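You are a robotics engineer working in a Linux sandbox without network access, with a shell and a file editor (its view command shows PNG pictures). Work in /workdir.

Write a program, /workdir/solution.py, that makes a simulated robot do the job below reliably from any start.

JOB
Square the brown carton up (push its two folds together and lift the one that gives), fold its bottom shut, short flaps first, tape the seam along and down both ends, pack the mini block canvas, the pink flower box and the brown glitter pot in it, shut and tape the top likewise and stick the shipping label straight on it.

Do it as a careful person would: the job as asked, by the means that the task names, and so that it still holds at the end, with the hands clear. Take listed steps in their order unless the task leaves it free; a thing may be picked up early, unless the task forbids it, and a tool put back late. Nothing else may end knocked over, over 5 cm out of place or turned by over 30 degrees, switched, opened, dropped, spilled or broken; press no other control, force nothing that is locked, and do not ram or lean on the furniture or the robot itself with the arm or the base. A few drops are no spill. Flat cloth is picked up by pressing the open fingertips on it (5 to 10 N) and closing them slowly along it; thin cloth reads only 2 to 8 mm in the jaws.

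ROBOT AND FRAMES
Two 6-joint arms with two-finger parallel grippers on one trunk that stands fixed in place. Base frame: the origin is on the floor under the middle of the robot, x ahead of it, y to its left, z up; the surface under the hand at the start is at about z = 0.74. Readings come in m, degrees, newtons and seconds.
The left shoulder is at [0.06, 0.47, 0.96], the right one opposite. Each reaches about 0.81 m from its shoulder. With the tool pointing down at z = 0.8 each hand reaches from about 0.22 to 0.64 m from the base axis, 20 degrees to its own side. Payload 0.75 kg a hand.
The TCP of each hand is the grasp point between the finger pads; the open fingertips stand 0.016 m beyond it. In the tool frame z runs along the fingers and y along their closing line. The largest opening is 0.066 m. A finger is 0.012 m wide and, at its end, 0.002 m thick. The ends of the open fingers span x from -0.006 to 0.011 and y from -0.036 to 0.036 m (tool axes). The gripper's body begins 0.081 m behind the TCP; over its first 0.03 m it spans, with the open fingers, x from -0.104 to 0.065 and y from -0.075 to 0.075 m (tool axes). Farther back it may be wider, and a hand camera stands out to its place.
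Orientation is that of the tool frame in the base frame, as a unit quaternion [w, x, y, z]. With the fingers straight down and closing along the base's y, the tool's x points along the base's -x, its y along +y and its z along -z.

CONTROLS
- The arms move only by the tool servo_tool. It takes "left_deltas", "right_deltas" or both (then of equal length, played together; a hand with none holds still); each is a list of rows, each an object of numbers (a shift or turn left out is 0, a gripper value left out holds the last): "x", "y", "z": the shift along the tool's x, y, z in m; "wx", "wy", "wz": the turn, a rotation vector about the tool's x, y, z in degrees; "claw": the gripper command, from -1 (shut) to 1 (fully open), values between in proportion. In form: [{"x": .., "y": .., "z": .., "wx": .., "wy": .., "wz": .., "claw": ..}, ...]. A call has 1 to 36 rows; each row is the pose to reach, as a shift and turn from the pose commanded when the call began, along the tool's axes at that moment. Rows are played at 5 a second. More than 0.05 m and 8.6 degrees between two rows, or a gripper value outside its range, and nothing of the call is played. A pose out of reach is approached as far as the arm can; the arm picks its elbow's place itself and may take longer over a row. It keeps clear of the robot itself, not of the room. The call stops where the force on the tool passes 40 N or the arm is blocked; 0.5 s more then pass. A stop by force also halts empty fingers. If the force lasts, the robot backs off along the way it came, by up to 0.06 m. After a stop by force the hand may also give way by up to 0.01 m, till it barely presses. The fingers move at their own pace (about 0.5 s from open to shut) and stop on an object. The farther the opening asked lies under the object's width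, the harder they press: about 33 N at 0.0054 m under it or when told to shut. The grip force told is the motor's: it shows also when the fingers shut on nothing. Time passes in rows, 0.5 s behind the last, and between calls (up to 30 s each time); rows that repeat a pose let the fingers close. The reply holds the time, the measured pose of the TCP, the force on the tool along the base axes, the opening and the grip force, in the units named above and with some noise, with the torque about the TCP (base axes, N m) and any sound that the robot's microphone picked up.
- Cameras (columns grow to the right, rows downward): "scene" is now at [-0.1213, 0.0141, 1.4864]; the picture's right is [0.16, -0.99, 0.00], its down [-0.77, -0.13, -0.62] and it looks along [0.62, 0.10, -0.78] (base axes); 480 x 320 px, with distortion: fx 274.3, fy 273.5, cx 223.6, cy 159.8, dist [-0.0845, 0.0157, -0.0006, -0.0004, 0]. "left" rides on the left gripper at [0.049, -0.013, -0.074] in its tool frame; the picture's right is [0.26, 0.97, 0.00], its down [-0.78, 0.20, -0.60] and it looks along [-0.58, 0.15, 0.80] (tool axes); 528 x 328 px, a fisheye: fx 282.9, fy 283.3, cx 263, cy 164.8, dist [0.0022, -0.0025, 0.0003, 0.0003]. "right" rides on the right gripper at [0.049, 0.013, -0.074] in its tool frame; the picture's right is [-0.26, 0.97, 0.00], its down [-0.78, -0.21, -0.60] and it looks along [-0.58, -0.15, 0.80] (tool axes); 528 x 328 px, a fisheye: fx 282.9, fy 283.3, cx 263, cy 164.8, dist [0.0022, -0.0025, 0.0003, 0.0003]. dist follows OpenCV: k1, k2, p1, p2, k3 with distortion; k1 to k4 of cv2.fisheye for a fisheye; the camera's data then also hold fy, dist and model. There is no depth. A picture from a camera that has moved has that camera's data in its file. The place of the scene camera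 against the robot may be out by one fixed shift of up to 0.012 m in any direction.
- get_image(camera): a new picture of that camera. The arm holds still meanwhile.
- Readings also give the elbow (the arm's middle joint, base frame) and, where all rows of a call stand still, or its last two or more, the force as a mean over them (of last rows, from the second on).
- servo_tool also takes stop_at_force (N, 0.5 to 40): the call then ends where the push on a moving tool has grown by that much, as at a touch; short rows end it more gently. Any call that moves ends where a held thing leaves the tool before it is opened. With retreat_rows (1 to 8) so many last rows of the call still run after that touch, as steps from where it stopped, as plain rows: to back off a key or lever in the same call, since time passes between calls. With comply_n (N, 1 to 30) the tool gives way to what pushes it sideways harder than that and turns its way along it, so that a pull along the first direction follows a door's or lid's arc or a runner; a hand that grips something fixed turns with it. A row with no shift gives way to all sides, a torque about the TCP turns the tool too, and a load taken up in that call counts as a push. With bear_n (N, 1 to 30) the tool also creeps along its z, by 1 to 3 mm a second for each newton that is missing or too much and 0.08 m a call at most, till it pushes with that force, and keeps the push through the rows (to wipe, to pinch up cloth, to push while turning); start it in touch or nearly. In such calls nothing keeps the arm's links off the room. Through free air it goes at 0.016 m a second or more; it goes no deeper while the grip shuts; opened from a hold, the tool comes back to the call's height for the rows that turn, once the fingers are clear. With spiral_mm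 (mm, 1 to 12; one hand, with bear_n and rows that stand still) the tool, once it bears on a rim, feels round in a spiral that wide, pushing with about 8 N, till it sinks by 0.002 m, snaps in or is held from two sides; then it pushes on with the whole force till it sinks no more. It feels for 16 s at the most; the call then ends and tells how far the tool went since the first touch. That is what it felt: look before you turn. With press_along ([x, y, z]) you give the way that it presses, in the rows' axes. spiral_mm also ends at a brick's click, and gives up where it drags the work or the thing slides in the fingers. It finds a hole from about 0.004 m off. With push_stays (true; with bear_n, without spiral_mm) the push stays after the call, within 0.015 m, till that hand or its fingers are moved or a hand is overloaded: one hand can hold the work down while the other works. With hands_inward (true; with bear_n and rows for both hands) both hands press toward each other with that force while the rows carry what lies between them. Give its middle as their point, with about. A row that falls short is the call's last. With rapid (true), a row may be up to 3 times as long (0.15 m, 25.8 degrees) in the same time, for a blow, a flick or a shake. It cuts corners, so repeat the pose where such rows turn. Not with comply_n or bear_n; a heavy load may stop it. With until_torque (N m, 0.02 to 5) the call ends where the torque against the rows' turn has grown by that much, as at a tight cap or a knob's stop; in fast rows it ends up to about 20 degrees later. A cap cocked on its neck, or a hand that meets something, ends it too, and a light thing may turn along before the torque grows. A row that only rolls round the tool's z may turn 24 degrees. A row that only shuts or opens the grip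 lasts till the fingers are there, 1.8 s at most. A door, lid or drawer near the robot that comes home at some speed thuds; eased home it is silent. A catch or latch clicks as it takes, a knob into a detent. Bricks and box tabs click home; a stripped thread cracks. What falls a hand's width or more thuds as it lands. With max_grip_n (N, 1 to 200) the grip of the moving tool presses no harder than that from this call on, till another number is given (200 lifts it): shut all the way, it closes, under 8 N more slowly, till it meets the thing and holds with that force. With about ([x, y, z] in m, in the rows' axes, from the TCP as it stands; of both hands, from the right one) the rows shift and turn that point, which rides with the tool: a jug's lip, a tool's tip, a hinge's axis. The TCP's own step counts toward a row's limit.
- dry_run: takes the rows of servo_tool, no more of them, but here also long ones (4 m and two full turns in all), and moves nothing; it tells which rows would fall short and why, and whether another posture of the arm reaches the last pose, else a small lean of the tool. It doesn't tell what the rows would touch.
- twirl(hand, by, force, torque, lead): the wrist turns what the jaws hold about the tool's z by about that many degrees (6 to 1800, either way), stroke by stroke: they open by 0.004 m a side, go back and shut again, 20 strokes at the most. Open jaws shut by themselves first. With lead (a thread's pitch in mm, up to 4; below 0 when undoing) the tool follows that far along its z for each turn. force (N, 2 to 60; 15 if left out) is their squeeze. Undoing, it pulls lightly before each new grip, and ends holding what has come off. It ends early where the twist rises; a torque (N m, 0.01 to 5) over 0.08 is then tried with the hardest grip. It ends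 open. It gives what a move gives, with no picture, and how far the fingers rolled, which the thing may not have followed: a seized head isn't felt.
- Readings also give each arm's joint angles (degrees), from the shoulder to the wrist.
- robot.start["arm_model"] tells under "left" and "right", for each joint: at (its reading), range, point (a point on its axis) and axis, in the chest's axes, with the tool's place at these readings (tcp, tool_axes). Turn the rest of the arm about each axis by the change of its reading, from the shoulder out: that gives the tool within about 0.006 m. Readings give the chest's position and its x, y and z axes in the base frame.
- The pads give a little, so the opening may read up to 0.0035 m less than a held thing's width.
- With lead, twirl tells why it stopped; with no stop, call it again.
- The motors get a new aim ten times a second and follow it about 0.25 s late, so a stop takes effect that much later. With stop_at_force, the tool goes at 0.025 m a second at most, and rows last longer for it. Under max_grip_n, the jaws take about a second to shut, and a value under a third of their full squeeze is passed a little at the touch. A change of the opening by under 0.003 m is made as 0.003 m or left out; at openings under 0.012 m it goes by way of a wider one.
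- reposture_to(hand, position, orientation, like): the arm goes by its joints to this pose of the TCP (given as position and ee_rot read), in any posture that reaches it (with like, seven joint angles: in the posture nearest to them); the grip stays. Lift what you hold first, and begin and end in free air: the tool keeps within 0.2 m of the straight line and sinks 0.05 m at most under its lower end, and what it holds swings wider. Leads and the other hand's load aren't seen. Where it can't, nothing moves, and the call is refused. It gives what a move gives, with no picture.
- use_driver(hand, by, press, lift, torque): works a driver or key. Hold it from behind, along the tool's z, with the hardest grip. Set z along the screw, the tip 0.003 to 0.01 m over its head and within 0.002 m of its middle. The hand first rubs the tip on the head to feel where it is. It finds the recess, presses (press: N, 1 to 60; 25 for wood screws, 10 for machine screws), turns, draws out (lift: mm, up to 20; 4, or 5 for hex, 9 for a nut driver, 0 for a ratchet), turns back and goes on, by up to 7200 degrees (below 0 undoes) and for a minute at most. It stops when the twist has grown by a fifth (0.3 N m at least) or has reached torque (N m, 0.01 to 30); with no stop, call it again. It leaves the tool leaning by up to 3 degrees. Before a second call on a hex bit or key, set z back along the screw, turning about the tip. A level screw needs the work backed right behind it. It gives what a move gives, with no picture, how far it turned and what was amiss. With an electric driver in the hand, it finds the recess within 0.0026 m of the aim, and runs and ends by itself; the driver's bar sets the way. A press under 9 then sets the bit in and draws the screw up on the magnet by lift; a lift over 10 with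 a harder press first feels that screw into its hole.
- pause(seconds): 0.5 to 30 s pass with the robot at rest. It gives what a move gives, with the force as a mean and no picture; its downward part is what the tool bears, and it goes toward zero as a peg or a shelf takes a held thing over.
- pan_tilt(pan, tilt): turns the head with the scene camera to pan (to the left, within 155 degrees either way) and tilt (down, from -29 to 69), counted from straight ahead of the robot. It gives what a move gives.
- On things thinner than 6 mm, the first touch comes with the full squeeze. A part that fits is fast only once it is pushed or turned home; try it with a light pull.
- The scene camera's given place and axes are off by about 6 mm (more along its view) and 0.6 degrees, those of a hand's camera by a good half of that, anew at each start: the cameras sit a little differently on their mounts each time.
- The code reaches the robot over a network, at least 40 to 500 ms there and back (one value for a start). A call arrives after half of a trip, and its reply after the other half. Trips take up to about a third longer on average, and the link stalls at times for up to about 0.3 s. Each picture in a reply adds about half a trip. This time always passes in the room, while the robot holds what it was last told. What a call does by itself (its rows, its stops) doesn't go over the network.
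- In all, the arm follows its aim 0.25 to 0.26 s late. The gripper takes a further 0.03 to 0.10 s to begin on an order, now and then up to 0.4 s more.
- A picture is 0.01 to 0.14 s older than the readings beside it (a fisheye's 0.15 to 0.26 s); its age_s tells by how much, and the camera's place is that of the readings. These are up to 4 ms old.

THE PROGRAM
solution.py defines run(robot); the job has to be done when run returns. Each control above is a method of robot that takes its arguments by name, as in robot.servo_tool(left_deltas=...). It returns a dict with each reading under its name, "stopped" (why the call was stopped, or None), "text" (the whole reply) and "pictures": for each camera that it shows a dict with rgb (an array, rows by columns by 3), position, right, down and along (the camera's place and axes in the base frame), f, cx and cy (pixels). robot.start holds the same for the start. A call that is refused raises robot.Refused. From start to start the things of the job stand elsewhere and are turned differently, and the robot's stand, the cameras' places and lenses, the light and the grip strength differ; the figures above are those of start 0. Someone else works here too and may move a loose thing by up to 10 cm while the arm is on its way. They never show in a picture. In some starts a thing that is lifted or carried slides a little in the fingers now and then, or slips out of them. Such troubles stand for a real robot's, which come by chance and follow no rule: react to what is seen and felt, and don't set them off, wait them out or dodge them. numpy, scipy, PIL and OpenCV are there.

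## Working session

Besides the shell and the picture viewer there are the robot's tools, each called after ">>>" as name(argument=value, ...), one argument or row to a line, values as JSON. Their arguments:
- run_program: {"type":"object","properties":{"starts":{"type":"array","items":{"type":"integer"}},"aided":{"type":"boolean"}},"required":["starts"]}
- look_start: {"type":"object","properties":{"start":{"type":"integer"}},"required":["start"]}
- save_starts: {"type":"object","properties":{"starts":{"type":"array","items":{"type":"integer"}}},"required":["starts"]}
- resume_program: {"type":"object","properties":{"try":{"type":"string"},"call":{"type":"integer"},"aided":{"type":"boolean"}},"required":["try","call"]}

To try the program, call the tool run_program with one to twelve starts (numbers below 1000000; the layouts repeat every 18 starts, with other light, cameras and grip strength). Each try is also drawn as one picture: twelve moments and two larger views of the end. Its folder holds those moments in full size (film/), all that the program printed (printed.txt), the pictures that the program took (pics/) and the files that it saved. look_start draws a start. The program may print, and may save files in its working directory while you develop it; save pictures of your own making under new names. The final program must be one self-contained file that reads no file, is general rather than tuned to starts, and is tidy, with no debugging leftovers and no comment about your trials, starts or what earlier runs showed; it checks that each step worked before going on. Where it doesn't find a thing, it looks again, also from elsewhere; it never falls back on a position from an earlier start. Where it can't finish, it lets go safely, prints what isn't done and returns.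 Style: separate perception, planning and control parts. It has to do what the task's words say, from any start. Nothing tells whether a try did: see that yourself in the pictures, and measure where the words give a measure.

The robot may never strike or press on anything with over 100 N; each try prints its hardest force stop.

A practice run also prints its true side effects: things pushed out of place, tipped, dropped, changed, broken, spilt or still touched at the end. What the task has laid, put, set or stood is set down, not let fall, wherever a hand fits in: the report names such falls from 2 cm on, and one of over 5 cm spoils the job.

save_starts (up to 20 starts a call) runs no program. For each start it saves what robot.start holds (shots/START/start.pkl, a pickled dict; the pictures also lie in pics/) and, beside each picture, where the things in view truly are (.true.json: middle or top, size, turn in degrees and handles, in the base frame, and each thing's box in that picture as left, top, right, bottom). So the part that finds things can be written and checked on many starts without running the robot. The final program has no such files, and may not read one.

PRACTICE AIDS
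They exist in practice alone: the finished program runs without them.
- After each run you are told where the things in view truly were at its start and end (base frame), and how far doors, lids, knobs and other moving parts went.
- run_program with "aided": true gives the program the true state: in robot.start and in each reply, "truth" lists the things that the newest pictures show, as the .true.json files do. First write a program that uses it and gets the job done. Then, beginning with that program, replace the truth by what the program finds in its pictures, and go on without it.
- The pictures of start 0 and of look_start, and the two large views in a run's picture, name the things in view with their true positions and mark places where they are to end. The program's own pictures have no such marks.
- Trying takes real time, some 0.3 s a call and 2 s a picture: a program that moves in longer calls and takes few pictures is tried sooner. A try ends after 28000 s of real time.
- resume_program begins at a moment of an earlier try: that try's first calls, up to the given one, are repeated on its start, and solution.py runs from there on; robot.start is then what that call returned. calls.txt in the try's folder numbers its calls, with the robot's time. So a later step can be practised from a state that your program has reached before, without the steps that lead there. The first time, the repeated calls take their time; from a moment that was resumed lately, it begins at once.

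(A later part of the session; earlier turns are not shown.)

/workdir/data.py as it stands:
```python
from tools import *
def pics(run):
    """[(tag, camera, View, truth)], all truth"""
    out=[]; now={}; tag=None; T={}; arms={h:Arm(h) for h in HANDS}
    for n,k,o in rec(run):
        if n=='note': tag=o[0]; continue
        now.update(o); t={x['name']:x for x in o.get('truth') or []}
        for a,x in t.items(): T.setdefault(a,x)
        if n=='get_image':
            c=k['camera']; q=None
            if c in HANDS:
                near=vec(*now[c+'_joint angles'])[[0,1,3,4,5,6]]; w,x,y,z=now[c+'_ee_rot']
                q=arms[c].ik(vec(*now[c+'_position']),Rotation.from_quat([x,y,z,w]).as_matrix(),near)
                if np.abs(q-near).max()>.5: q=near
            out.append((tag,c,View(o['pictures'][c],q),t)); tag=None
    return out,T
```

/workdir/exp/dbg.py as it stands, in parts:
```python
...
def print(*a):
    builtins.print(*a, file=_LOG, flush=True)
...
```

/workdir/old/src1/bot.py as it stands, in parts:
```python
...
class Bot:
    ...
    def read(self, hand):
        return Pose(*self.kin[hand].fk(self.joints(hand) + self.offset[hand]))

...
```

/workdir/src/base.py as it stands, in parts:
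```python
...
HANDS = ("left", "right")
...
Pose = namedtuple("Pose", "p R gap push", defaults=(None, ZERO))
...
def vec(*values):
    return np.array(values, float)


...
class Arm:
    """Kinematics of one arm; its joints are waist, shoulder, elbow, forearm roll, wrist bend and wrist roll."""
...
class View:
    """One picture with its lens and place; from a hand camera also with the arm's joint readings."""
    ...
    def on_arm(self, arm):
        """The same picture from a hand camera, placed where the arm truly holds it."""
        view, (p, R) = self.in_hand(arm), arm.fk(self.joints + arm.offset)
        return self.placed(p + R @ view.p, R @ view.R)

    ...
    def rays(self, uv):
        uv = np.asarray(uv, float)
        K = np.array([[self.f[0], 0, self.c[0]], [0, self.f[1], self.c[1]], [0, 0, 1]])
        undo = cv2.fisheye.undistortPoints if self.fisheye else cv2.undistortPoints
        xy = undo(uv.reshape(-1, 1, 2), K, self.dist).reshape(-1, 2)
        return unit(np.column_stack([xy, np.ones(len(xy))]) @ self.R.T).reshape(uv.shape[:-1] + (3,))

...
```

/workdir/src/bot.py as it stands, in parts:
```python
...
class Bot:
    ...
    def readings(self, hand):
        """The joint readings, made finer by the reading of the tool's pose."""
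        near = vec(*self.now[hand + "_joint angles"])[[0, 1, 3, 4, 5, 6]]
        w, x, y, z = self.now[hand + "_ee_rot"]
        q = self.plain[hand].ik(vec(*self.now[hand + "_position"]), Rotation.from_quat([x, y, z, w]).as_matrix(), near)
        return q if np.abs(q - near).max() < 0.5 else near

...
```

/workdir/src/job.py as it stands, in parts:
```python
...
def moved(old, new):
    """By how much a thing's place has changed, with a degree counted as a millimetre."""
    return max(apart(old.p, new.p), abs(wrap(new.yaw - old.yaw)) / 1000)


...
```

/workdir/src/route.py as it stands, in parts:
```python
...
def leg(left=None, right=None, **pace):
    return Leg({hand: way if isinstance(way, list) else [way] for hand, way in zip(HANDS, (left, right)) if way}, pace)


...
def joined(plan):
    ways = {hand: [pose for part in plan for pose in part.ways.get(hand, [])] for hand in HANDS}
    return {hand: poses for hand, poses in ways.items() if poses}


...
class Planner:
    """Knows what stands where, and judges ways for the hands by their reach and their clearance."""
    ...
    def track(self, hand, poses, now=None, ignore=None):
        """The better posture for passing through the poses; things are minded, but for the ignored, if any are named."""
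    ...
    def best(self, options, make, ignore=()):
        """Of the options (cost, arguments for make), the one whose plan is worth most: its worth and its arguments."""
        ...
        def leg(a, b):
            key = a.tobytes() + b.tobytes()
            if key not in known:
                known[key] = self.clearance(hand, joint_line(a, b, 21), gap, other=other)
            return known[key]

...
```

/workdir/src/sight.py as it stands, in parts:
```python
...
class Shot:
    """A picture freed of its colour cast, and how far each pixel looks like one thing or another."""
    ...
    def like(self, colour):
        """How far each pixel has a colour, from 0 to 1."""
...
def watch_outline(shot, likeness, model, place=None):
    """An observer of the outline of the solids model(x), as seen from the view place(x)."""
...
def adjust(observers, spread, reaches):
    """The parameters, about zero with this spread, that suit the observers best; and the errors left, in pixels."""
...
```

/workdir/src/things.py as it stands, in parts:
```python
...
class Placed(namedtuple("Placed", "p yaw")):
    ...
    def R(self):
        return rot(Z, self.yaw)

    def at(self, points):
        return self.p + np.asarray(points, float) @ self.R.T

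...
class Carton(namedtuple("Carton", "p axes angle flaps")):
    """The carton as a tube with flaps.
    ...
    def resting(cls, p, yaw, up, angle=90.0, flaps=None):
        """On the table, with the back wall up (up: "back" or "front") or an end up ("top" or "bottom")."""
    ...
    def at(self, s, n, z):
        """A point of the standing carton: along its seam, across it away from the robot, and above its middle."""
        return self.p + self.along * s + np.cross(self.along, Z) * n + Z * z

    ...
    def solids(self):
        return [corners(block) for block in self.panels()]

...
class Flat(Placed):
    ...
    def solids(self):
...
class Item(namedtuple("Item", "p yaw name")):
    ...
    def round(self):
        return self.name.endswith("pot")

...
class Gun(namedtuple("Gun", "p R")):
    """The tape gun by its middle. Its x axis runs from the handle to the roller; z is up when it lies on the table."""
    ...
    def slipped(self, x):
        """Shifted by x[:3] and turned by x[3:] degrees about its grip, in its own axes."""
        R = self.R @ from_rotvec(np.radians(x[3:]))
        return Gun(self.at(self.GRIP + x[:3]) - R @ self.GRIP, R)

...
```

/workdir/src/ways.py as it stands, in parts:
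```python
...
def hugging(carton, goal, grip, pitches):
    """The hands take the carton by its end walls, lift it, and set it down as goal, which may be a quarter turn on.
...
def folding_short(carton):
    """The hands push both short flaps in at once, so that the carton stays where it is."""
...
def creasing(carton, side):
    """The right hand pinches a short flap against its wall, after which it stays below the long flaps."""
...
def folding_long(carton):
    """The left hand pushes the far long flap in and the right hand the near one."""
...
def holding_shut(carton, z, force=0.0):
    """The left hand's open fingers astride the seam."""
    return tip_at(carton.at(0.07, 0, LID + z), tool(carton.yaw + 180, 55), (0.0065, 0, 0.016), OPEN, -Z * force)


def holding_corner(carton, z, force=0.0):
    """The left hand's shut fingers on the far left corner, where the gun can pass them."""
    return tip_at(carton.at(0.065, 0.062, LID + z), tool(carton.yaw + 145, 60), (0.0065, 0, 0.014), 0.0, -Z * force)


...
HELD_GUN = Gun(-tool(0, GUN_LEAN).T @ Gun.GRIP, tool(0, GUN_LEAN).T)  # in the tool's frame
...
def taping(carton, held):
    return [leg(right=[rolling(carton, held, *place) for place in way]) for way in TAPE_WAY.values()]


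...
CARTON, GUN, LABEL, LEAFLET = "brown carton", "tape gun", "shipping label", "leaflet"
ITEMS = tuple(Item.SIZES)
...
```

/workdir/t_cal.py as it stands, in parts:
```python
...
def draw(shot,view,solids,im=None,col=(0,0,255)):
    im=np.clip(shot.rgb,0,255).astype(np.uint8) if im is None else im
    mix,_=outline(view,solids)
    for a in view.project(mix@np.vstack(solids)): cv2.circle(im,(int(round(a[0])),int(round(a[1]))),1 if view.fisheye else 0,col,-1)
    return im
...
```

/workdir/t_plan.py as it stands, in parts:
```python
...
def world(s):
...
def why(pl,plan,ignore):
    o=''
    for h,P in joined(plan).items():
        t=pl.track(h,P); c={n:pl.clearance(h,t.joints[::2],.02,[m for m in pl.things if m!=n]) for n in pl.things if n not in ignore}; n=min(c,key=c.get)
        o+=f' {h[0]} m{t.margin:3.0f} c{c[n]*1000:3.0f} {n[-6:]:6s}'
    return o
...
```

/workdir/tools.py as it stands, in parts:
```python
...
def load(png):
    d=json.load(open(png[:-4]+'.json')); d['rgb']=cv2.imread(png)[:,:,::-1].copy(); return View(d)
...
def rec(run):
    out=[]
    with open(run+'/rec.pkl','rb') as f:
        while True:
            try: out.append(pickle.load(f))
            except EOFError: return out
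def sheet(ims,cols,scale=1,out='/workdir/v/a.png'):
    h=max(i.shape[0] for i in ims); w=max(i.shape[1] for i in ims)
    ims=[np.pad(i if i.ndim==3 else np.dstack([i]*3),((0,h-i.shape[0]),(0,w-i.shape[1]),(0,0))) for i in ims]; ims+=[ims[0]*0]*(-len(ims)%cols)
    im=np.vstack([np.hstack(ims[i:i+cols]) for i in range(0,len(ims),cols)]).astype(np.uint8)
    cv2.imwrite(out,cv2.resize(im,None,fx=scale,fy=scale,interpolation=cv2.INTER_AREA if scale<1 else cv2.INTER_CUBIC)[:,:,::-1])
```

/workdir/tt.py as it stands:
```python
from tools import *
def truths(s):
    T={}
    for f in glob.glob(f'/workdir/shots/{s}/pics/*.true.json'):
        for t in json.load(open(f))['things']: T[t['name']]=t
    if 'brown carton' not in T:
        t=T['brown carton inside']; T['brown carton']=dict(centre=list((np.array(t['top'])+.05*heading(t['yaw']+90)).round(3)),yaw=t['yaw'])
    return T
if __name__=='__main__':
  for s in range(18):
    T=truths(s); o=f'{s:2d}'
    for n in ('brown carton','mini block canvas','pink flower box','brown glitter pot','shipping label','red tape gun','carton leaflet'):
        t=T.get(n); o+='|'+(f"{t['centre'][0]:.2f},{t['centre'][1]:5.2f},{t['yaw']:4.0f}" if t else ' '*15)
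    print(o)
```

>>> resume_program(
  try="075_start9",
  call=197,
  aided=true,
)

```text
start 9: the program ran to its end; ended at 801 s after 187 calls; force stops 0; side effects: order carton front top is still touched; tape gun is still touched; picture: runs/076_start9/film.png
truly, at the start (base frame, m): brown carton middle [0.435, -0.09, 0.742], turned -90.0 degrees; mini block canvas middle [0.35, 0.1, 0.757], turned -87.0 degrees; brown carton inside top [0.385, -0.09, 0.823], turned -90.0 degrees; pink flower box middle [0.408, 0.21, 0.757], turned -159.0 degrees; brown glitter pot middle [0.517, 0.065, 0.76], turned 143.0 degrees; shipping label middle [0.545, 0.175, 0.815], turned -90.0 degrees; label feeder middle [0.571, 0.175, 0.777], turned -90.0 degrees; brown carton left bottom flap middle [0.343, -0.06, 0.748], turned to 0.0 degrees (shut 90.0, open 0.0); brown carton back bottom flap middle [0.339, -0.25, 0.751], turned to 0.0 degrees (shut 90.0, open 0.0); brown carton front bottom flap middle [0.339, -0.09, 0.742], turned to 0.0 degrees (shut 90.0, open 0.0); brown carton left wall middle [0.435, -0.06, 0.748], turned to 2.0 degrees (shut 90.0, open 0.0); brown carton back wall middle [0.435, -0.25, 0.751], turned to 178.0 degrees (shut 90.0, open 0.0); brown carton left top flap middle [0.527, -0.06, 0.748], turned to 0.0 degrees (shut 90.0, open 0.0); brown carton front top flap middle [0.531, -0.09, 0.742], turned to 0.0 degrees (shut 90.0, open 0.0); brown carton back top flap middle [0.531, -0.25, 0.751], turned to 0.0 degrees (shut 90.0, open 0.0)
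truly, at the end (base frame, m): brown carton middle [0.459, -0.152, 0.797], turned -74.0 degrees; brown glitter pot middle [0.391, -0.179, 0.801], turned -33.0 degrees; shipping label middle [0.545, 0.175, 0.815], turned -90.0 degrees; brown carton left top flap middle [0.363, -0.108, 0.845], turned to 96.2 degrees (shut 90.0, open 0.0); red tape gun middle [0.341, -0.044, 1.007], turned -73.0 degrees; brown carton front top flap middle [0.42, -0.163, 0.853], turned to 90.5 degrees (shut 90.0, open 0.0); brown carton left wall middle [0.35, -0.07, 0.797], turned to 88.0 degrees (shut 90.0, open 0.0); brown carton back top flap middle [0.342, -0.191, 0.853], turned to 90.5 degrees (shut 90.0, open 0.0); brown carton right top flap middle [0.4, -0.246, 0.845], turned to 96.5 degrees (shut 90.0, open 0.0); brown carton back wall middle [0.303, -0.202, 0.797], turned to 92.0 degrees (shut 90.0, open 0.0); brown carton right wall middle [0.412, -0.285, 0.797], turned to 88.0 degrees (shut 90.0, open 0.0); label feeder middle [0.571, 0.175, 0.777], turned -90.0 degrees; carton leaflet middle [0.759, -0.17, 0.873], turned -90.0 degrees
truly, parts that move: brown carton left bottom flap turns from 90 (shut) to 0 (open) degrees: 0 at the start, 0 to 165.2 on the way, 91.1 at the end; brown carton back bottom flap turns from 90 (shut) to 0 (open) degrees: 0 at the start, 0 to 90.7 on the way, 90.2 at the end; brown carton front bottom flap turns from 90 (shut) to 0 (open) degrees: 0 at the start, 0 to 90.6 on the way, 90.1 at the end; brown carton left wall turns from 90 (shut) to 0 (open) degrees: 2 at the start, 2 to 135 on the way, 88 at the end; brown carton back wall turns from 90 (shut) to 0 (open) degrees: 178 at the start, 45 to 178 on the way, 92 at the end; brown carton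 left top flap turns from 90 (shut) to 0 (open) degrees: 0 at the start, 0 to 167.1 on the way, 96.2 at the end; brown carton front top flap turns from 90 (shut) to 0 (open) degrees: 0 at the start, 0 to 90.5 on the way, 90.5 at the end; brown carton back top flap turns from 90 (shut) to 0 (open) degrees: 0 at the start, 0 to 90.5 on the way, 90.5 at the end
TROUBLE lay_tape the right hand does not reach [0.3  0.09 0.97]
```

```bash
cd /workdir && grep -v "^   \[leg" runs/076_start9/log.txt | cut -c1-150 | grep -v "STOP stopped in row .* held thing"
```

```text
== lay_on_side t=398 n=0
   see n=1 carton [ 0.387 -0.197] 114 s0.87 err[ 2. -2. -1.] 1 tilt0 bBf=90 bw=92 fBf=90 lBf=97 rBf=98 rw=88
   choose 0.28 [[0.42, -0.19, 98], (0, 0.038), {'left': 6, 'right': 16}] 1s
   see n=2 carton [ 0.387 -0.197] 114 s0.87 err[ 2. -2. -1.] 1 tilt0 bBf=90 bw=92 fBf=90 lBf=97 rBf=98 rw=88
   see n=7 carton [ 0.387 -0.198] 114 s0.82 err[ 3. -3. -1.] 1 tilt0 bBf=90 bw=92 fBf=90 lBf=97 lw=88 rBf=98 rw=88
   see n=18 carton [ 0.413 -0.191] 98 s0.87 err[1. 3. 1.] 1 tilt1 bBf=90 bw=92 fBf=90 rBf=97 rw=88
== stand_top_up t=440 n=18
   see n=19 carton [ 0.413 -0.191] 98 s0.87 err[0. 4. 1.] 1 tilt1 bBf=90 bw=92 fBf=90 rBf=97 rw=88
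   choose -0.21 [[0.39, -0.19, 112], (0.03, 0.04), {'left': 6, 'right': 10}] 1s
   see n=20 carton [ 0.413 -0.191] 98 s0.87 err[1. 4. 1.] 1 tilt1 bBf=90 bw=92 fBf=90 rBf=97 rw=88
   see n=25 carton [ 0.413 -0.191] 98 s0.86 err[0. 3. 0.] 1 tilt1 bBf=90 fBf=90 lBf=94 lw=88 rBf=97 rw=88
   see n=37 carton [ 0.389 -0.189] 111 s0.88 err[-2.  1.  2.] -0 tilt0 bBf=90 bw=92 rBf=96 rw=88
== pack t=485 n=37
   see n=38 canvas [0.347 0.102] 4 s0.67 err[-1. -0.  0.] 1
   see n=40 canvas* [0.35  0.102] 4 s0.72 err[ 2. -0.  0.] 1
   see n=50 canvas [0.329 0.013] 15 s0.69 err[-1. -1.  0.] 0
   see n=52 canvas* [0.329 0.013] 15 s0.53 err[-1. -1.  0.] -0
   see n=56 carton [ 0.39  -0.189] 111 s0.50 err[-1.  1.  2.] -0 tilt0 bw=92 lBf=93 lw=88 rBf=96 rw=88
   see n=66 er box [0.406 0.21 ] -69 s0.78 err[-2.  0.  0.] 0
   see n=68 er box* [0.41 0.21] -69 s0.86 err[ 2. -0.  0.] 0
   see n=78 er box [0.329 0.014] 16 s0.78 err[-1. -2.  0.] 1
   see n=80 er box* [0.33  0.014] 15 s0.70 err[-0. -2.  0.] 0
   see n=84 carton [ 0.389 -0.189] 111 s0.50 err[-2.  1.  2.] -1 tilt0 bw=92 fBf=90 lw=88 rBf=92 rw=88
   see n=94 er pot [0.515 0.065] 0 s0.80 err[-2.  0.  0.] 0
   see n=96 er pot* [0.518 0.065] 0 s0.82 err[ 1. -0.  0.] 0
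   see n=106 er pot [0.328 0.016] -270 s0.78 err[-1. -1.  0.] 0
   see n=108 er pot* [0.328 0.015] -270 s0.73 err[-1. -2.  0.] 0
   see n=112 carton [ 0.388 -0.189] 110 s0.50 err[-2.  2.  2.] -1 tilt0 bw=92 lw=88 rBf=91 rw=88
== fold_short_flaps t=657 n=121
   see n=122 carton [ 0.388 -0.19 ] 111 s0.87 err[-2.  1.  2.] -0 tilt0 bw=92 lw=88 rBf=90 rw=88
   see n=125 carton [ 0.388 -0.19 ] 111 s0.80 err[-2.  1.  2.] -0 tilt0 bw=92 lw=88 rBf=90 rw=88
   see n=132 carton [ 0.384 -0.186] 109 s0.87 err[-2.  1.  2.] 0 tilt0 bw=92 ltf=77 lw=88 rBf=90 rtf=73 rw=88
   see n=134 carton [ 0.384 -0.186] 109 s0.85 err[-2.  1.  2.] 0 tilt0 bw=92 ltf=77 lw=88 rBf=90 rtf=73 rw=88
   see n=141 carton [ 0.388 -0.186] 107 s0.85 err[-2.  1.  2.] -0 tilt0 bw=92 ltf=76 lw=88 rBf=90 rtf=97 rw=88
   see n=143 carton [ 0.387 -0.186] 107 s0.77 err[-2.  1.  2.] 0 tilt0 bw=92 ltf=76 lw=88 rBf=90 rtf=97 rw=88
== fold_long_flaps t=721 n=147
   see n=148 carton [ 0.381 -0.179] 105 s0.79 err[-1.  1.  2.] 0 tilt0 bw=92 ltf=96 lw=88 rBf=90 rtf=96 rw=88
   see n=151 carton [ 0.383 -0.178] 105 s0.61 err[0. 2. 2.] 1 tilt0 bw=92 ltf=96 lw=88 rBf=90 rtf=96 rw=88
== hold_shut t=742 n=156
   see n=157 carton [ 0.379 -0.176] 107 s0.89 err[-2.  1.  2.] 0 tilt0 btf=45 bw=92 ftf=47 ltf=96 lw=88 rBf=90 rtf=96 rw=88
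   see n=159 carton [ 0.379 -0.177] 107 s0.80 err[-2.  1.  2.] 0 tilt0 btf=45 bw=92 ftf=47 ltf=96 lw=88 rBf=90 rtf=96 rw=88
== take_gun t=750 n=162
   see n=163 pe gun [ 0.461 -0.508] 9 s0.68 err[ 3. -0.  0.] 0
   see n=165 pe gun* [ 0.462 -0.507] 9 s0.71 err[4. 1. 0.] 0
   gun lean 36.5 grip [ 3. -1.  1.]
== lay_tape t=761 n=171
   see n=172 carton [ 0.379 -0.178] 107 s0.74 err[-1. -1.  2.] 0 tilt0 btf=90 bw=92 fBf=90 ftf=90 ltf=96 lw=88 rBf=90 rtf=96 rw=88
   roll [-0.15 -0.05 76.  ] -> [-150.    2.  -47.] [-1.  1.  2.] 
   gun lean 35.9 grip [-4.  2. -1.]
   roll [-0.126 -0.05  76.     6.   ] -> [-115.    1.  -49.] [-3. -8. -3.]  rip
   roll [-0.05   0.012 68.     2.    -7.   ] -> [-44.   1.   9.] [-2. -8.  3.]  rip, rip, rip rip
   roll [ 0.085  0.012 50.     2.    -6.   ] -> [93.  0.  6.] [ -2. -14.   0.]  rip, rip, rip, rip
   gun lean 35.9 grip [-4.  1.  2.]
TROUBLE the right hand does not reach [0.3  0.09 0.97]
```

View /workdir/runs/076_start9/film.png

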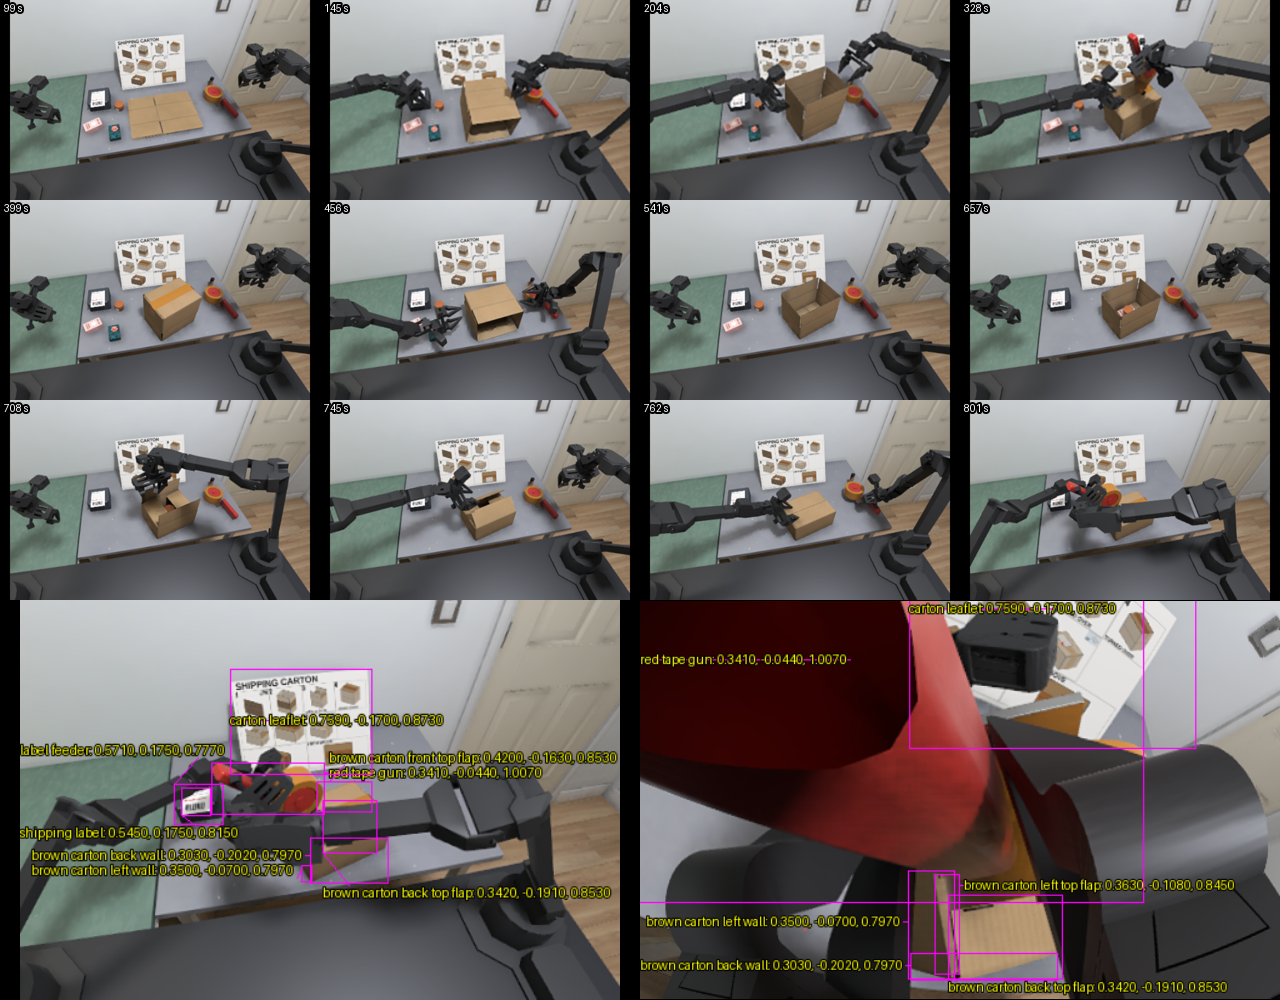

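```bash
cd /workdir && cat t_plan.py | head -50; cat > t_map.py <<'E'
import sys,pickle
exec(''.join(open(f'src/{n}.py').read()+'\n' for n in ('base','things','sight','route','ways')))
np.set_printoptions(precision=2,suppress=True,linewidth=200)
pl=Planner({h:Arm(h) for h in HANDS})
def marg(plan):
    out={}
    for h,p in joined(plan).items():
        t=pl.track(h,p); J=np.array(t.joints); M=np.minimum(J-Arm.LOW,Arm.HIGH-J); M[:,2]=np.minimum(M[:,2],J[:,2]-20)
        k=np.unravel_index(M.argmin(),M.shape); out[h]=(t.margin,k[1],round(k[0]/len(J),1))
    h=min(out,key=lambda h:out[h][0]); return f'{out[h][0]:4.0f}{h[0]}{out[h][1]}'
if __name__=='__main__':
  for up in ('bottom','top'):
    fl={(e,k):0. for e in (1,-1) for k in ('short','long')}
    if up=='top': fl[-1,'short']=fl[-1,'long']=90
    print(up,'tape | hold | long | short | crease | hug')
    for yaw in (106,113,120):
      for x in (.37,.39,.41):
        s=f'{yaw} {x}'
        for y in (-.18,-.20,-.22):
            c=Carton.resting(vec(x,y,0),yaw,up,90,fl)
            s+=' ||'+''.join(marg(p) for p in (taping(c,HELD_GUN),[leg(left=[holding_shut(c,0),holding_corner(c,0)])],folding_long(c),folding_short(c),creasing(c,-1)+creasing(c,1),hugging(c,c,(0,.04 if up=='top' else 0),{'left':6,'right':13})))
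        print(s)
E
python3 t_map.py
```

```text
from t_see import *
def world(s):
    T=truths(s); 
    for r in glob.glob(f'runs/07[12]_start{s}'): T={**pics(r)[1],**T}
    T.setdefault('red tape gun',dict(centre=[T['brown carton']['centre'][0]+.04,T['brown carton']['centre'][1]-.41,.769],yaw=10))
    T.setdefault('carton leaflet',dict(centre=[.72,-.18,0],yaw=-90))
    W={n:truething(T,n) for n in NAMES}
    for n in Item.SIZES: W[n]=W[n]._replace(p=at_height(W[n].p,TABLE))
    pl=Planner({h:Arm(h) for h in HANDS})
    for n,t in W.items(): pl.things[n]=t.blocks()
    return W,pl
from tt import truths
def why(pl,plan,ignore):
    o=''
    for h,P in joined(plan).items():
        t=pl.track(h,P); c={n:pl.clearance(h,t.joints[::2],.02,[m for m in pl.things if m!=n]) for n in pl.things if n not in ignore}; n=min(c,key=c.get)
        o+=f' {h[0]} m{t.margin:3.0f} c{c[n]*1000:3.0f} {n[-6:]:6s}'
    return o
if __name__=='__main__':
  for s in range(18):
    W,pl=world(s); f=W['brown carton']; t0=time.time(); ig=('table','brown carton')
    v,a=pl.best([(abs(sp)*2,f,sp,vec(.40,-.06,0),90) for sp in(0,-.02,.02,-.035,.035)],squaring,ig)
    print(s,f.p[:2].round(2),round(f.yaw),round(v,1),a[1],why(pl,squaring(*a),ig),round(time.time()-t0,1))
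bottom tape | hold | long | short | crease | hug
106 0.37 || -35r2  17l1  23l1  30l1  34r4  29r5 ||  -9r2  11l1  18l1  25l1  36r4  28l1 ||  13r5 -10l2   1l2  20l1  38r4  26l1
106 0.39 || -38r2  11l1  18l1  27l1  33r4  29l1 || -12r2 -10l2   4l2  23l1  35r4  27l1 ||  10r5 -29l2 -23l2  16l2  37r4  25l1
106 0.41 || -42r2 -12l2   4l2  25l1  31r4  27l1 || -16r2 -29l2 -22l2  19l1  34r4  25l1 ||   8r5 -48l2 -41l2   5l2  36r4  23l1
113 0.37 ||   9r5  17l1  30l1  29r4  36r4  25r4 ||  11r4  19l1  26l1  26l1  38r4  23r4 ||  11r3  17l1  22l1  21l1  40r4  21r4
113 0.39 ||  11r4  21l1  27l1  27r4  35r4  24r4 ||  13r4  17l1  22l1  24l1  37r4  22r4 ||   8r3  12l1  16l2  18l1  39r4  20r4
113 0.41 ||  12r4  17l1  23l1  26r4  33r4  22r4 ||  12r3  12l1  17l1  21l1  36r4  20r4 ||   6r3  -5l2  -1l2  10l2  37r4  19r4
120 0.37 ||   7r3   8l1  33l1  23r4  38r4  19r4 ||   1r3  14l1  29l1  21r4  39r4  17r4 || -59r5  19l1  26l1  20r4  41r4  16r4
120 0.39 ||   4r3  14l1  31l1  21r4  37r4  17r4 ||  -3r3  18l1  27l1  20r4  38r4  16r4 || -58r5  21l1  23l1  17l1  40r4  14r4
120 0.41 ||   2r3  16l1  29l1  19r4  35r4  16r4 ||  -7r3  21l1  25l1  17r4  37r4  14r4 || -57r5  17l1  21l1  10l2  39r4  12r4
top tape | hold | long | short | crease | hug
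106 0.37 || -18r2  11l1  19l1  25l1  38r1  24l1 ||   7r1   7l1  15l1  21l1  41r1  22l1 ||  13r1  -1l1   9l1  16l1  41r1  20l1
106 0.39 || -21r2   6l1  15l1  22l1  36r1  23l1 ||   6r1  -0l1  10l1  18l1  39r1  21l1 ||  12r1 -21l2  -1l2  13l1  41r1  19l1
106 0.41 || -25r2  -1l1  10l1  20l1  34r1  21l1 ||   5r1 -21l2   1l2  15l1  37r1  20l1 ||  11r1 -40l2 -25l2  10l1  39r1  18l1
113 0.37 ||  12r1  18l1  24l1  25l1  40r1  23r1 ||  17r1   8l1  21l1  21l1  41r1  23l1 ||  15r4   3l1  17l1  17l1  41r1  21l1
113 0.39 ||  11r1  15l1  22l1  23l1  38r1  21r1 ||  13r5  12l1  18l1  19l1  41r1  21r1 ||  13r4   7l1  14l1  14l1  41r1  20l1
113 0.41 ||  11r1  11l1  19l1  21l1  36r1  18r1 ||   9r5   7l1  15l1  17l1  39r1  18r1 ||  10r3   1l1   9l1  11l1  41r1  18r1
120 0.37 ||  11r3 -36l1  25l1  25l1  42r1  19r1 ||  -2r3 -35l1  22l1  21l1  42r1  19r1 || -21r5 -23l1  19l1  16l1  41r1  18r4
120 0.39 ||   8r3  16l1  23l1  23l1  40r1  16r1 ||   1r3 -24l1  20l1  19l1  42r1  16r1 || -27r3  -3l1  17l1  14l1  42r1  16r1
120 0.41 ||   7r3 -35l1  22l1  21l1  38r1  13r1 || -37r3 -15l1  18l1  17l1  41r1  13r1 || -69r5   6l1  14l1  11l1  42r1  12r1
```

```bash
cd /workdir && cat > t_plan5.py <<'E'
from t_plan import *
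fl0={(e,k):0. for e in (1,-1) for k in ('short','long')}; fl1={**fl0,(-1,'short'):90,(-1,'long'):90}
C=lambda x,y,yaw,up,fl: Carton.resting(vec(x,y,0),yaw,up,90,fl)
for s in range(18):
    W,pl=world(s); ig=('brown carton',)+ITEMS; o=f"{s} gun{W[GUN].p[:2].round(2)}{W[GUN].yaw:.0f} L{W[LEAFLET].p[0]:.2f}"
    for a,b,g in ((C(.40,-.18,90,'back',fl0),C(.39,-.195,112,'bottom',fl0),(.035,0)),(C(.39,-.195,112,'bottom',fl1),C(.42,-.19,98,'front',fl1),(0,.038)),(C(.42,-.19,98,'front',fl1),C(.39,-.195,112,'top',fl1),(.03,.04))):
        v,arg=pl.best([(0,a,b,g,{'left':6,'right':p}) for p in (10,13,16)],hugging,ig)
        o+=f' |{v:4.1f} p{arg[3]["right"]}'+why(pl,hugging(*arg),ig)
    print(o)
E
python3 t_plan5.py
```

```text
Traceback (most recent call last):
  File "/workdir/t_plan5.py", line 5, in <module>
    W,pl=world(s); ig=('brown carton',)+ITEMS; o=f"{s} gun{W[GUN].p[:2].round(2)}{W[GUN].yaw:.0f} L{W[LEAFLET].p[0]:.2f}"
                                                           ~^^^^^
KeyError: 'tape gun'
```

```bash
cd /workdir && cat t_see.py | head -30; sed -i "s/^for s in range(18):/GUN,LEAFLET='red tape gun','carton leaflet'\nfor s in range(18):/" t_plan5.py && python3 t_plan5.py
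```

```text
from t_cal import *
def truething(T,n):
    t=T[n]; c=np.array(t['centre'])
    if n in Item.SIZES: return Item(at_height(c,c[2]-Item.SIZES[n][2]/2),t['yaw']+90,n)
    if 'gun' in n: return Gun.lying(c,t['yaw'])
    if 'label' in n: return Label(c,t['yaw']+90)
    if 'leaflet' in n: return Leaflet(at_height(c-heading(t['yaw']+90)*.0965,TABLE),t['yaw']+90)
    return trueflat(T)
NAMES=list(Item.SIZES)+['red tape gun','shipping label','carton leaflet','brown carton']
def maskof(view,solids):
    m=np.zeros(view.rgb.shape[:2],np.uint8)
    if ((np.vstack(solids)-view.p)@view.R[:,2]).min()<.02: return m
    for s in solids: cv2.fillConvexPoly(m,cv2.convexHull(view.project(s).round().astype(np.int32)),1)
    return cv2.erode(m,np.ones((5,5) if view.fisheye else (3,3),np.uint8))
if __name__=='__main__':
  F={}; ims=[]
  for run in sorted(glob.glob('runs/07[12]_start*')):
    S,T=shotsof(run)
    for tag,k,s,_ in S:
        for n in NAMES:
            if n not in T or not(tag in('first',n) or (tag.startswith('gun') and 'gun' in n) or (tag=='label' and 'label' in n)): continue
            m=maskof(s.view,truething(T,n).solids())*s.known>0
            if m.sum()>20: F.setdefault((n,k=='scene'),[]).append(np.percentile(np.dstack([s.light,s.warmth,s.redness])[m],[15,50,85],axis=0))
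    if '072' in run:
        for tag,k,s,_ in S:
            if tag in('first','gun high','brown glitter pot','label'):
                im=None
                for n in NAMES[:-1]: im=draw(s,s.view,truething(T,n).solids()+([truething(T,n).at(Gun.ROLL)] if 'gun' in n and 0 else []),im)
                ims.append(im)
  for k,v in F.items():
0 gun[ 0.53 -0.47]-4 L0.63 | 0.2 p16 l m 18 c 44 table  r m  4 c 35 pe gun | 0.3 p16 l m 21 c 11 atform r m  5 c 25 pe gun | 0.4 p16 l m 20 c  6 atform r m  6 c 14 pe gun
1 gun[ 0.41 -0.53]13 L0.57 | 0.2 p16 l m 18 c 44 table  r m  4 c 29 pe gun | 0.3 p16 l m 21 c 11 atform r m  5 c 16 pe gun | 0.4 p16 l m 20 c  6 atform r m  6 c 14 pe gun
2 gun[ 0.54 -0.43]3 L0.62 | 0.2 p16 l m 18 c 44 table  r m  4 c 11 pe gun | 0.3 p16 l m 21 c 11 atform r m  5 c 18 pe gun |-0.3 p10 l m 20 c  6 atform r m  2 c -4 pe gun
3 gun[ 0.41 -0.56]10 L0.61 | 0.2 p16 l m 18 c 22  label r m  4 c 40 atform | 0.3 p16 l m 21 c 11 atform r m  5 c 46 pe gun | 0.4 p16 l m 20 c  6 atform r m  6 c 29 pe gun
4 gun[ 0.51 -0.61]10 L0.71 | 0.2 p16 l m 18 c 44 table  r m  4 c 40 atform | 0.3 p16 l m 21 c 11 atform r m  5 c 61 table  | 0.4 p16 l m 20 c  6 atform r m  6 c 39 table 
5 gun[ 0.45 -0.49]15 L0.59 | 0.2 p16 l m 18 c 44 table  r m  4 c 38 pe gun | 0.3 p16 l m 21 c 11 atform r m  5 c  6 pe gun | 0.4 p16 l m 20 c  6 atform r m  6 c  9 pe gun
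6 gun[ 0.47 -0.4 ]4 L0.66 | 0.1 p16 l m 18 c 44 table  r m  4 c  1 pe gun | 0.3 p16 l m 21 c 11 atform r m  5 c 18 pe gun |-0.3 p10 l m 20 c  6 atform r m  2 c -4 pe gun
7 gun[ 0.47 -0.49]6 L0.63 | 0.2 p16 l m 18 c 44 table  r m  4 c 40 atform | 0.3 p16 l m 21 c 11 atform r m  5 c 15 pe gun | 0.4 p16 l m 20 c  6 atform r m  6 c 14 pe gun
8 gun[ 0.48 -0.48]7 L0.67 | 0.2 p16 l m 18 c 44 table  r m  4 c 40 atform | 0.3 p16 l m 21 c 11 atform r m  5 c 20 pe gun | 0.4 p16 l m 20 c  6 atform r m  6 c  8 pe gun
9 gun[ 0.46 -0.51]10 L0.66 | 0.2 p16 l m 18 c 44 table  r m  4 c 40 atform | 0.3 p16 l m 21 c 11 atform r m  5 c 21 pe gun | 0.4 p16 l m 20 c  6 atform r m  6 c 20 pe gun
10 gun[ 0.48 -0.5 ]10 L0.62 | 0.2 p16 l m 18 c 44 table  r m  4 c 40 atform | 0.3 p16 l m 21 c 11 atform r m  5 c 24 pe gun | 0.4 p16 l m 20 c  6 atform r m  6 c 15 pe gun
11 gun[ 0.42 -0.55]10 L0.61 | 0.2 p16 l m 18 c 22  label r m  4 c 40 atform | 0.3 p16 l m 21 c 11 atform r m  5 c 40 pe gun | 0.4 p16 l m 20 c  6 atform r m  6 c 31 pe gun
12 gun[ 0.52 -0.55]24 L0.72 | 0.2 p16 l m 18 c 44 table  r m  4 c 40 atform | 0.3 p16 l m 21 c 11 atform r m  5 c 61 table  | 0.4 p16 l m 20 c  6 atform r m  6 c 39 table 
13 gun[ 0.42 -0.55]10 L0.61 | 0.2 p16 l m 18 c 22  label r m  4 c 40 atform | 0.3 p16 l m 21 c 11 atform r m  5 c 40 pe gun | 0.4 p16 l m 20 c  6 atform r m  6 c 31 pe gun
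14 gun[ 0.47 -0.49]17 L0.67 | 0.2 p16 l m 18 c 44 table  r m  4 c 40 atform | 0.3 p16 l m 21 c 11 atform r m  5 c 10 pe gun | 0.4 p16 l m 20 c  6 atform r m  6 c 11 pe gun
15 gun[ 0.46 -0.53]10 L0.64 | 0.2 p16 l m 18 c 44 table  r m  4 c 40 atform | 0.3 p16 l m 21 c 11 atform r m  5 c 29 pe gun | 0.4 p16 l m 20 c  6 atform r m  6 c 32 pe gun
16 gun[ 0.42 -0.52]24 L0.62 | 0.2 p16 l m 18 c 44 table  r m  4 c 25 pe gun | 0.3 p16 l m 21 c 11 atform r m  5 c  6 pe gun | 0.4 p16 l m 20 c  6 atform r m  6 c 14 pe gun
17 gun[ 0.48 -0.5 ]10 L0.62 | 0.2 p16 l m 18 c 44 table  r m  4 c 40 atform | 0.3 p16 l m 21 c 11 atform r m  5 c 24 pe gun | 0.4 p16 l m 20 c  6 atform r m  6 c 15 pe gun
```

```bash
cd /workdir && cat t_cal.py | head -40; cat > t_gun.py <<'E'
from t_cal import *
def records(run):
    f=open(f'{run}/rec.pkl','rb')
    while True:
        try: yield pickle.load(f)
        except EOFError: return
def state(run):
    S=pickle.load(open(sorted(glob.glob(f'{run}/state_*.pkl'),key=lambda p:pickle.load(open(p,'rb'))['n'])[-1],'rb'))
    return S['vars']['table'],S['vars']['head'],{h:Arm(h,e) for h,e in S['arms'].items()}
def stream(run):
    """yields ('shot',cam,Shot,truth,n) and ('note',...)"""
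    table,head,arms=state(run); now={}; n=0
    class B(Bot):
        def __init__(s): s.plain={h:Arm(h) for h in HANDS}; s.now=now
    b=B()
    for name,k,o in records(run):
        if name=='note': yield ('note',)+tuple(o); continue
        now.update(o); n+=name!='start'
        if name=='get_image':
            c=k['camera']; v=View(o['pictures'][c],b.readings(c) if c in HANDS else None)
            yield 'shot',c,(lambda v=v,c=c:Shot(v.moved(head) if c=='scene' else v.on_arm(arms[c]),table[c])),{t['name']:t for t in o.get('truth') or []},n
def cases(run):
    last={}
    for e in stream(run):
        if e[0]=='shot': last[e[1]]=e[2]
        elif e[1]=='held': yield Gun(*e[2]),Pose(*e[3]),last['right'](),last['scene']()
if __name__=='__main__':
    ims=[]
    for run in sys.argv[1:]:
        for held,P,a,b in cases(run):
            g=Gun(P.p+P.R@held.p,P.R@held.R)
            ims+=[draw(a,a.view,g.solids()+[g.at(Gun.ROLL)]),cv2.resize(draw(b,b.view,g.solids())[20:230,80:418],(528,328))]
    cv2.imwrite('v/a.png',tools.sheet(ims[:8],2,1)[...,::-1]) if 0 else tools.sheet(ims[:8],2,1)
E
cat tools.py | head -30; python3 t_gun.py runs/075_start9
```

```text
from data import *
import time
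def draw(shot,view,solids,im=None,col=(0,0,255)):
    im=np.clip(shot.rgb,0,255).astype(np.uint8) if im is None else im
    mix,_=outline(view,solids)
    for a in view.project(mix@np.vstack(solids)): cv2.circle(im,(int(round(a[0])),int(round(a[1]))),1 if view.fisheye else 0,col,-1)
    return im
def trueflat(T):
    t=T['brown carton']; return Flat(at_height(np.array(t['centre'])+.08*heading(t['yaw']),TABLE),t['yaw']+180)
def shotsof(run):
    P,T=pics(run); arms,head,cast=pickle.load(open(run+'/cal.pkl','rb')); arms={h:Arm(h,e) for h,e in arms.items()}
    return [(t,k,Shot(v.on_arm(arms[k]) if k in HANDS else v.moved(head),cast[k]),tr) for t,k,v,tr in P],T
F0=Flat(vec(.44,-.18,TABLE),90)
if __name__=='__main__':
  for run in sys.argv[1:]:
    P,T=pics(run); t0=time.time()
    cast={c:table_colour([v for t,k,v,_ in P if k==c and t in('first','calib')]) for c in HANDS+('scene',)}
    scene=Shot(P[0][2],cast['scene']); flat=locate(scene,F0,.24,60)[0]; tf=trueflat(T)
    shots={h:[Shot(v,cast[h]) for t,k,v,_ in P if k==h and t=='calib'] for h in HANDS}
    arms,head,ok=calibrate(flat,scene,shots); fl=locate(Shot(P[0][2].moved(head),cast['scene']),flat,.04,6)[0]
    print(run[-2:],((fl.p-tf.p)[:2]*1000).round(1),round(fl.yaw-tf.yaw,1),round(ok,2),'L',arms['left'].offset.round(1),'R',arms['right'].offset.round(1),round(time.time()-t0))
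    pickle.dump(({h:np.r_[a.offset,a.shoulder-Arm(h).shoulder,a.mount] for h,a in arms.items()},head,cast),open(run+'/cal.pkl','wb'))
import sys,json,glob,pickle,os
for _f in ('base','things','sight','route','ways','bot','job'):
    if os.path.exists(f'/workdir/src/{_f}.py'): exec(compile(open(f'/workdir/src/{_f}.py').read(),f'/workdir/src/{_f}.py','exec'))
np.set_printoptions(precision=4, suppress=True, linewidth=200)
def load(png):
    d=json.load(open(png[:-4]+'.json')); d['rgb']=cv2.imread(png)[:,:,::-1].copy(); return View(d)
def last(k=-1): return sorted(glob.glob('/workdir/runs/*'),key=lambda s:(int(s.split('/')[-1].split('_')[0]),s))[k]
def rec(run):
    out=[]
    with open(run+'/rec.pkl','rb') as f:
        while True:
            try: out.append(pickle.load(f))
            except EOFError: return out
def sheet(ims,cols,scale=1,out='/workdir/v/a.png'):
    h=max(i.shape[0] for i in ims); w=max(i.shape[1] for i in ims)
    ims=[np.pad(i if i.ndim==3 else np.dstack([i]*3),((0,h-i.shape[0]),(0,w-i.shape[1]),(0,0))) for i in ims]; ims+=[ims[0]*0]*(-len(ims)%cols)
    im=np.vstack([np.hstack(ims[i:i+cols]) for i in range(0,len(ims),cols)]).astype(np.uint8)
    cv2.imwrite(out,cv2.resize(im,None,fx=scale,fy=scale,interpolation=cv2.INTER_AREA if scale<1 else cv2.INTER_CUBIC)[:,:,::-1])Traceback (most recent call last):
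  File "/workdir/t_gun.py", line 33, in <module>
    cv2.imwrite('v/a.png',tools.sheet(ims[:8],2,1)[...,::-1]) if 0 else tools.sheet(ims[:8],2,1)
                                                                        ^^^^^
NameError: name 'tools' is not defined. Did you mean: 'tool'?
```

```bash
cd /workdir && sed -i 's/^    cv2.imwrite.*$/    sheet(ims[:8],2,1)/' t_gun.py && python3 t_gun.py runs/075_start9
```

```text
(no output)
```

View /workdir/v/a.png

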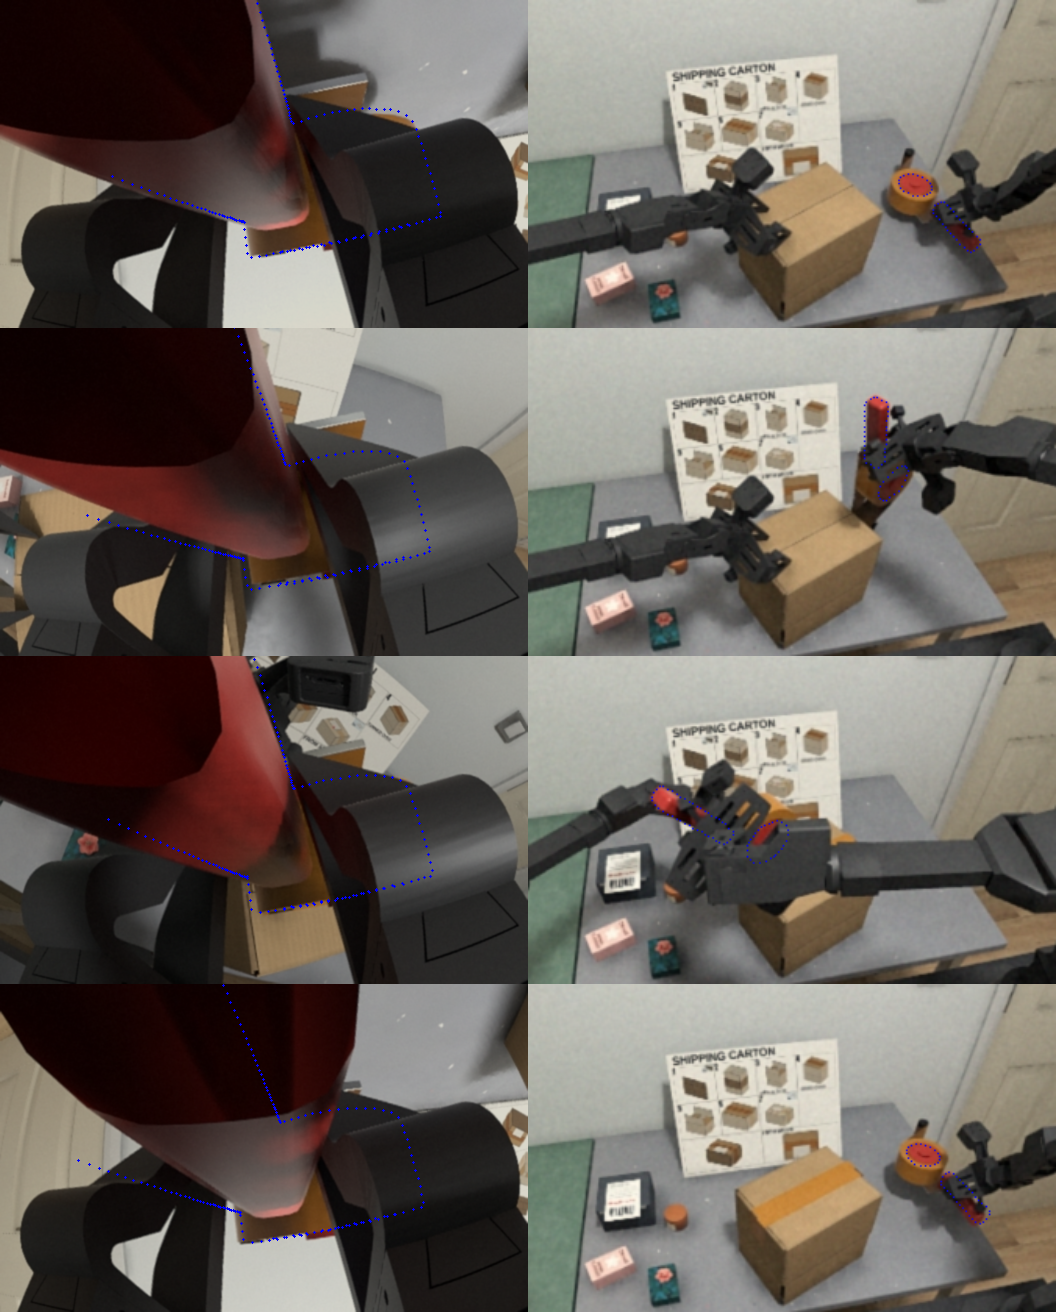

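```bash
cd /workdir && cat > t_gun2.py <<'E'
from t_gun import *
def fit(held,P,shots,spread):
    def model(x):
        g=held.slipped(vec(x[0],0,0,0,x[1],x[2])); return Gun(P.p+P.R@g.p+x[3:],P.R@g.R).solids()
    x,e=adjust([watch_outline(s,s.like('red'),model) for s in shots],spread,(8,5,3,2)); return x,len(e)
for run in sys.argv[1:]:
    for held,P,a,b in cases(run):
        x,n=fit(HELD_GUN,P,[b],(.01,1.5,3,.002,.002,.002)); g=HELD_GUN.slipped(vec(x[0],0,0,0,x[1],x[2]))
        red=a.like('red'); rays=a.view.rays(np.dstack(np.meshgrid(np.arange(0,528,4.),np.arange(0,328,4.))))
        print('true slide',np.round((held.R.T@(held.p-HELD_GUN.p))*1000),'fit',(x[0]*1000).round(),x[1:3].round(1),(x[3:]*1000).round(),n,'centre err',np.round(held.R.T@(g.p-held.p)*1000),'red',red.mean().round(2))
E
python3 t_gun2.py runs/075_start9 runs/076_start9
```

```text
true slide [-1.  0. -1.] fit 2.0 [0.1 0.8] [ 0.  0. -0.] 23 centre err [3. 0. 1.] red 0.24
true slide [ 8. -3.  1.] fit 8.0 [ 0.1 -0.6] [-0. -1. -0.] 31 centre err [ 0.  2. -1.] red 0.29
true slide [ 9. -0. -1.] fit 2.0 [-0.   0.4] [-0. -0. -0.] 13 centre err [-7.  1.  1.] red 0.31
true slide [10. -5. -1.] fit 11.0 [-0.4 -2.8] [ 1. -0.  1.] 30 centre err [1. 3. 1.] red 0.25
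true slide [-3.  1. -2.] fit 0.0 [0.3 1.3] [-0.  0. -0.] 23 centre err [3. 0. 2.] red 0.23
true slide [ 4. -2.  0.] fit 4.0 [-0.1 -0.4] [-0. -1. -0.] 26 centre err [ 0.  2. -0.] red 0.29
true slide [ 4. -1. -3.] fit 4.0 [0.3 1.3] [ 1. -1.  1.] 23 centre err [-1.  1.  2.] red 0.31
```

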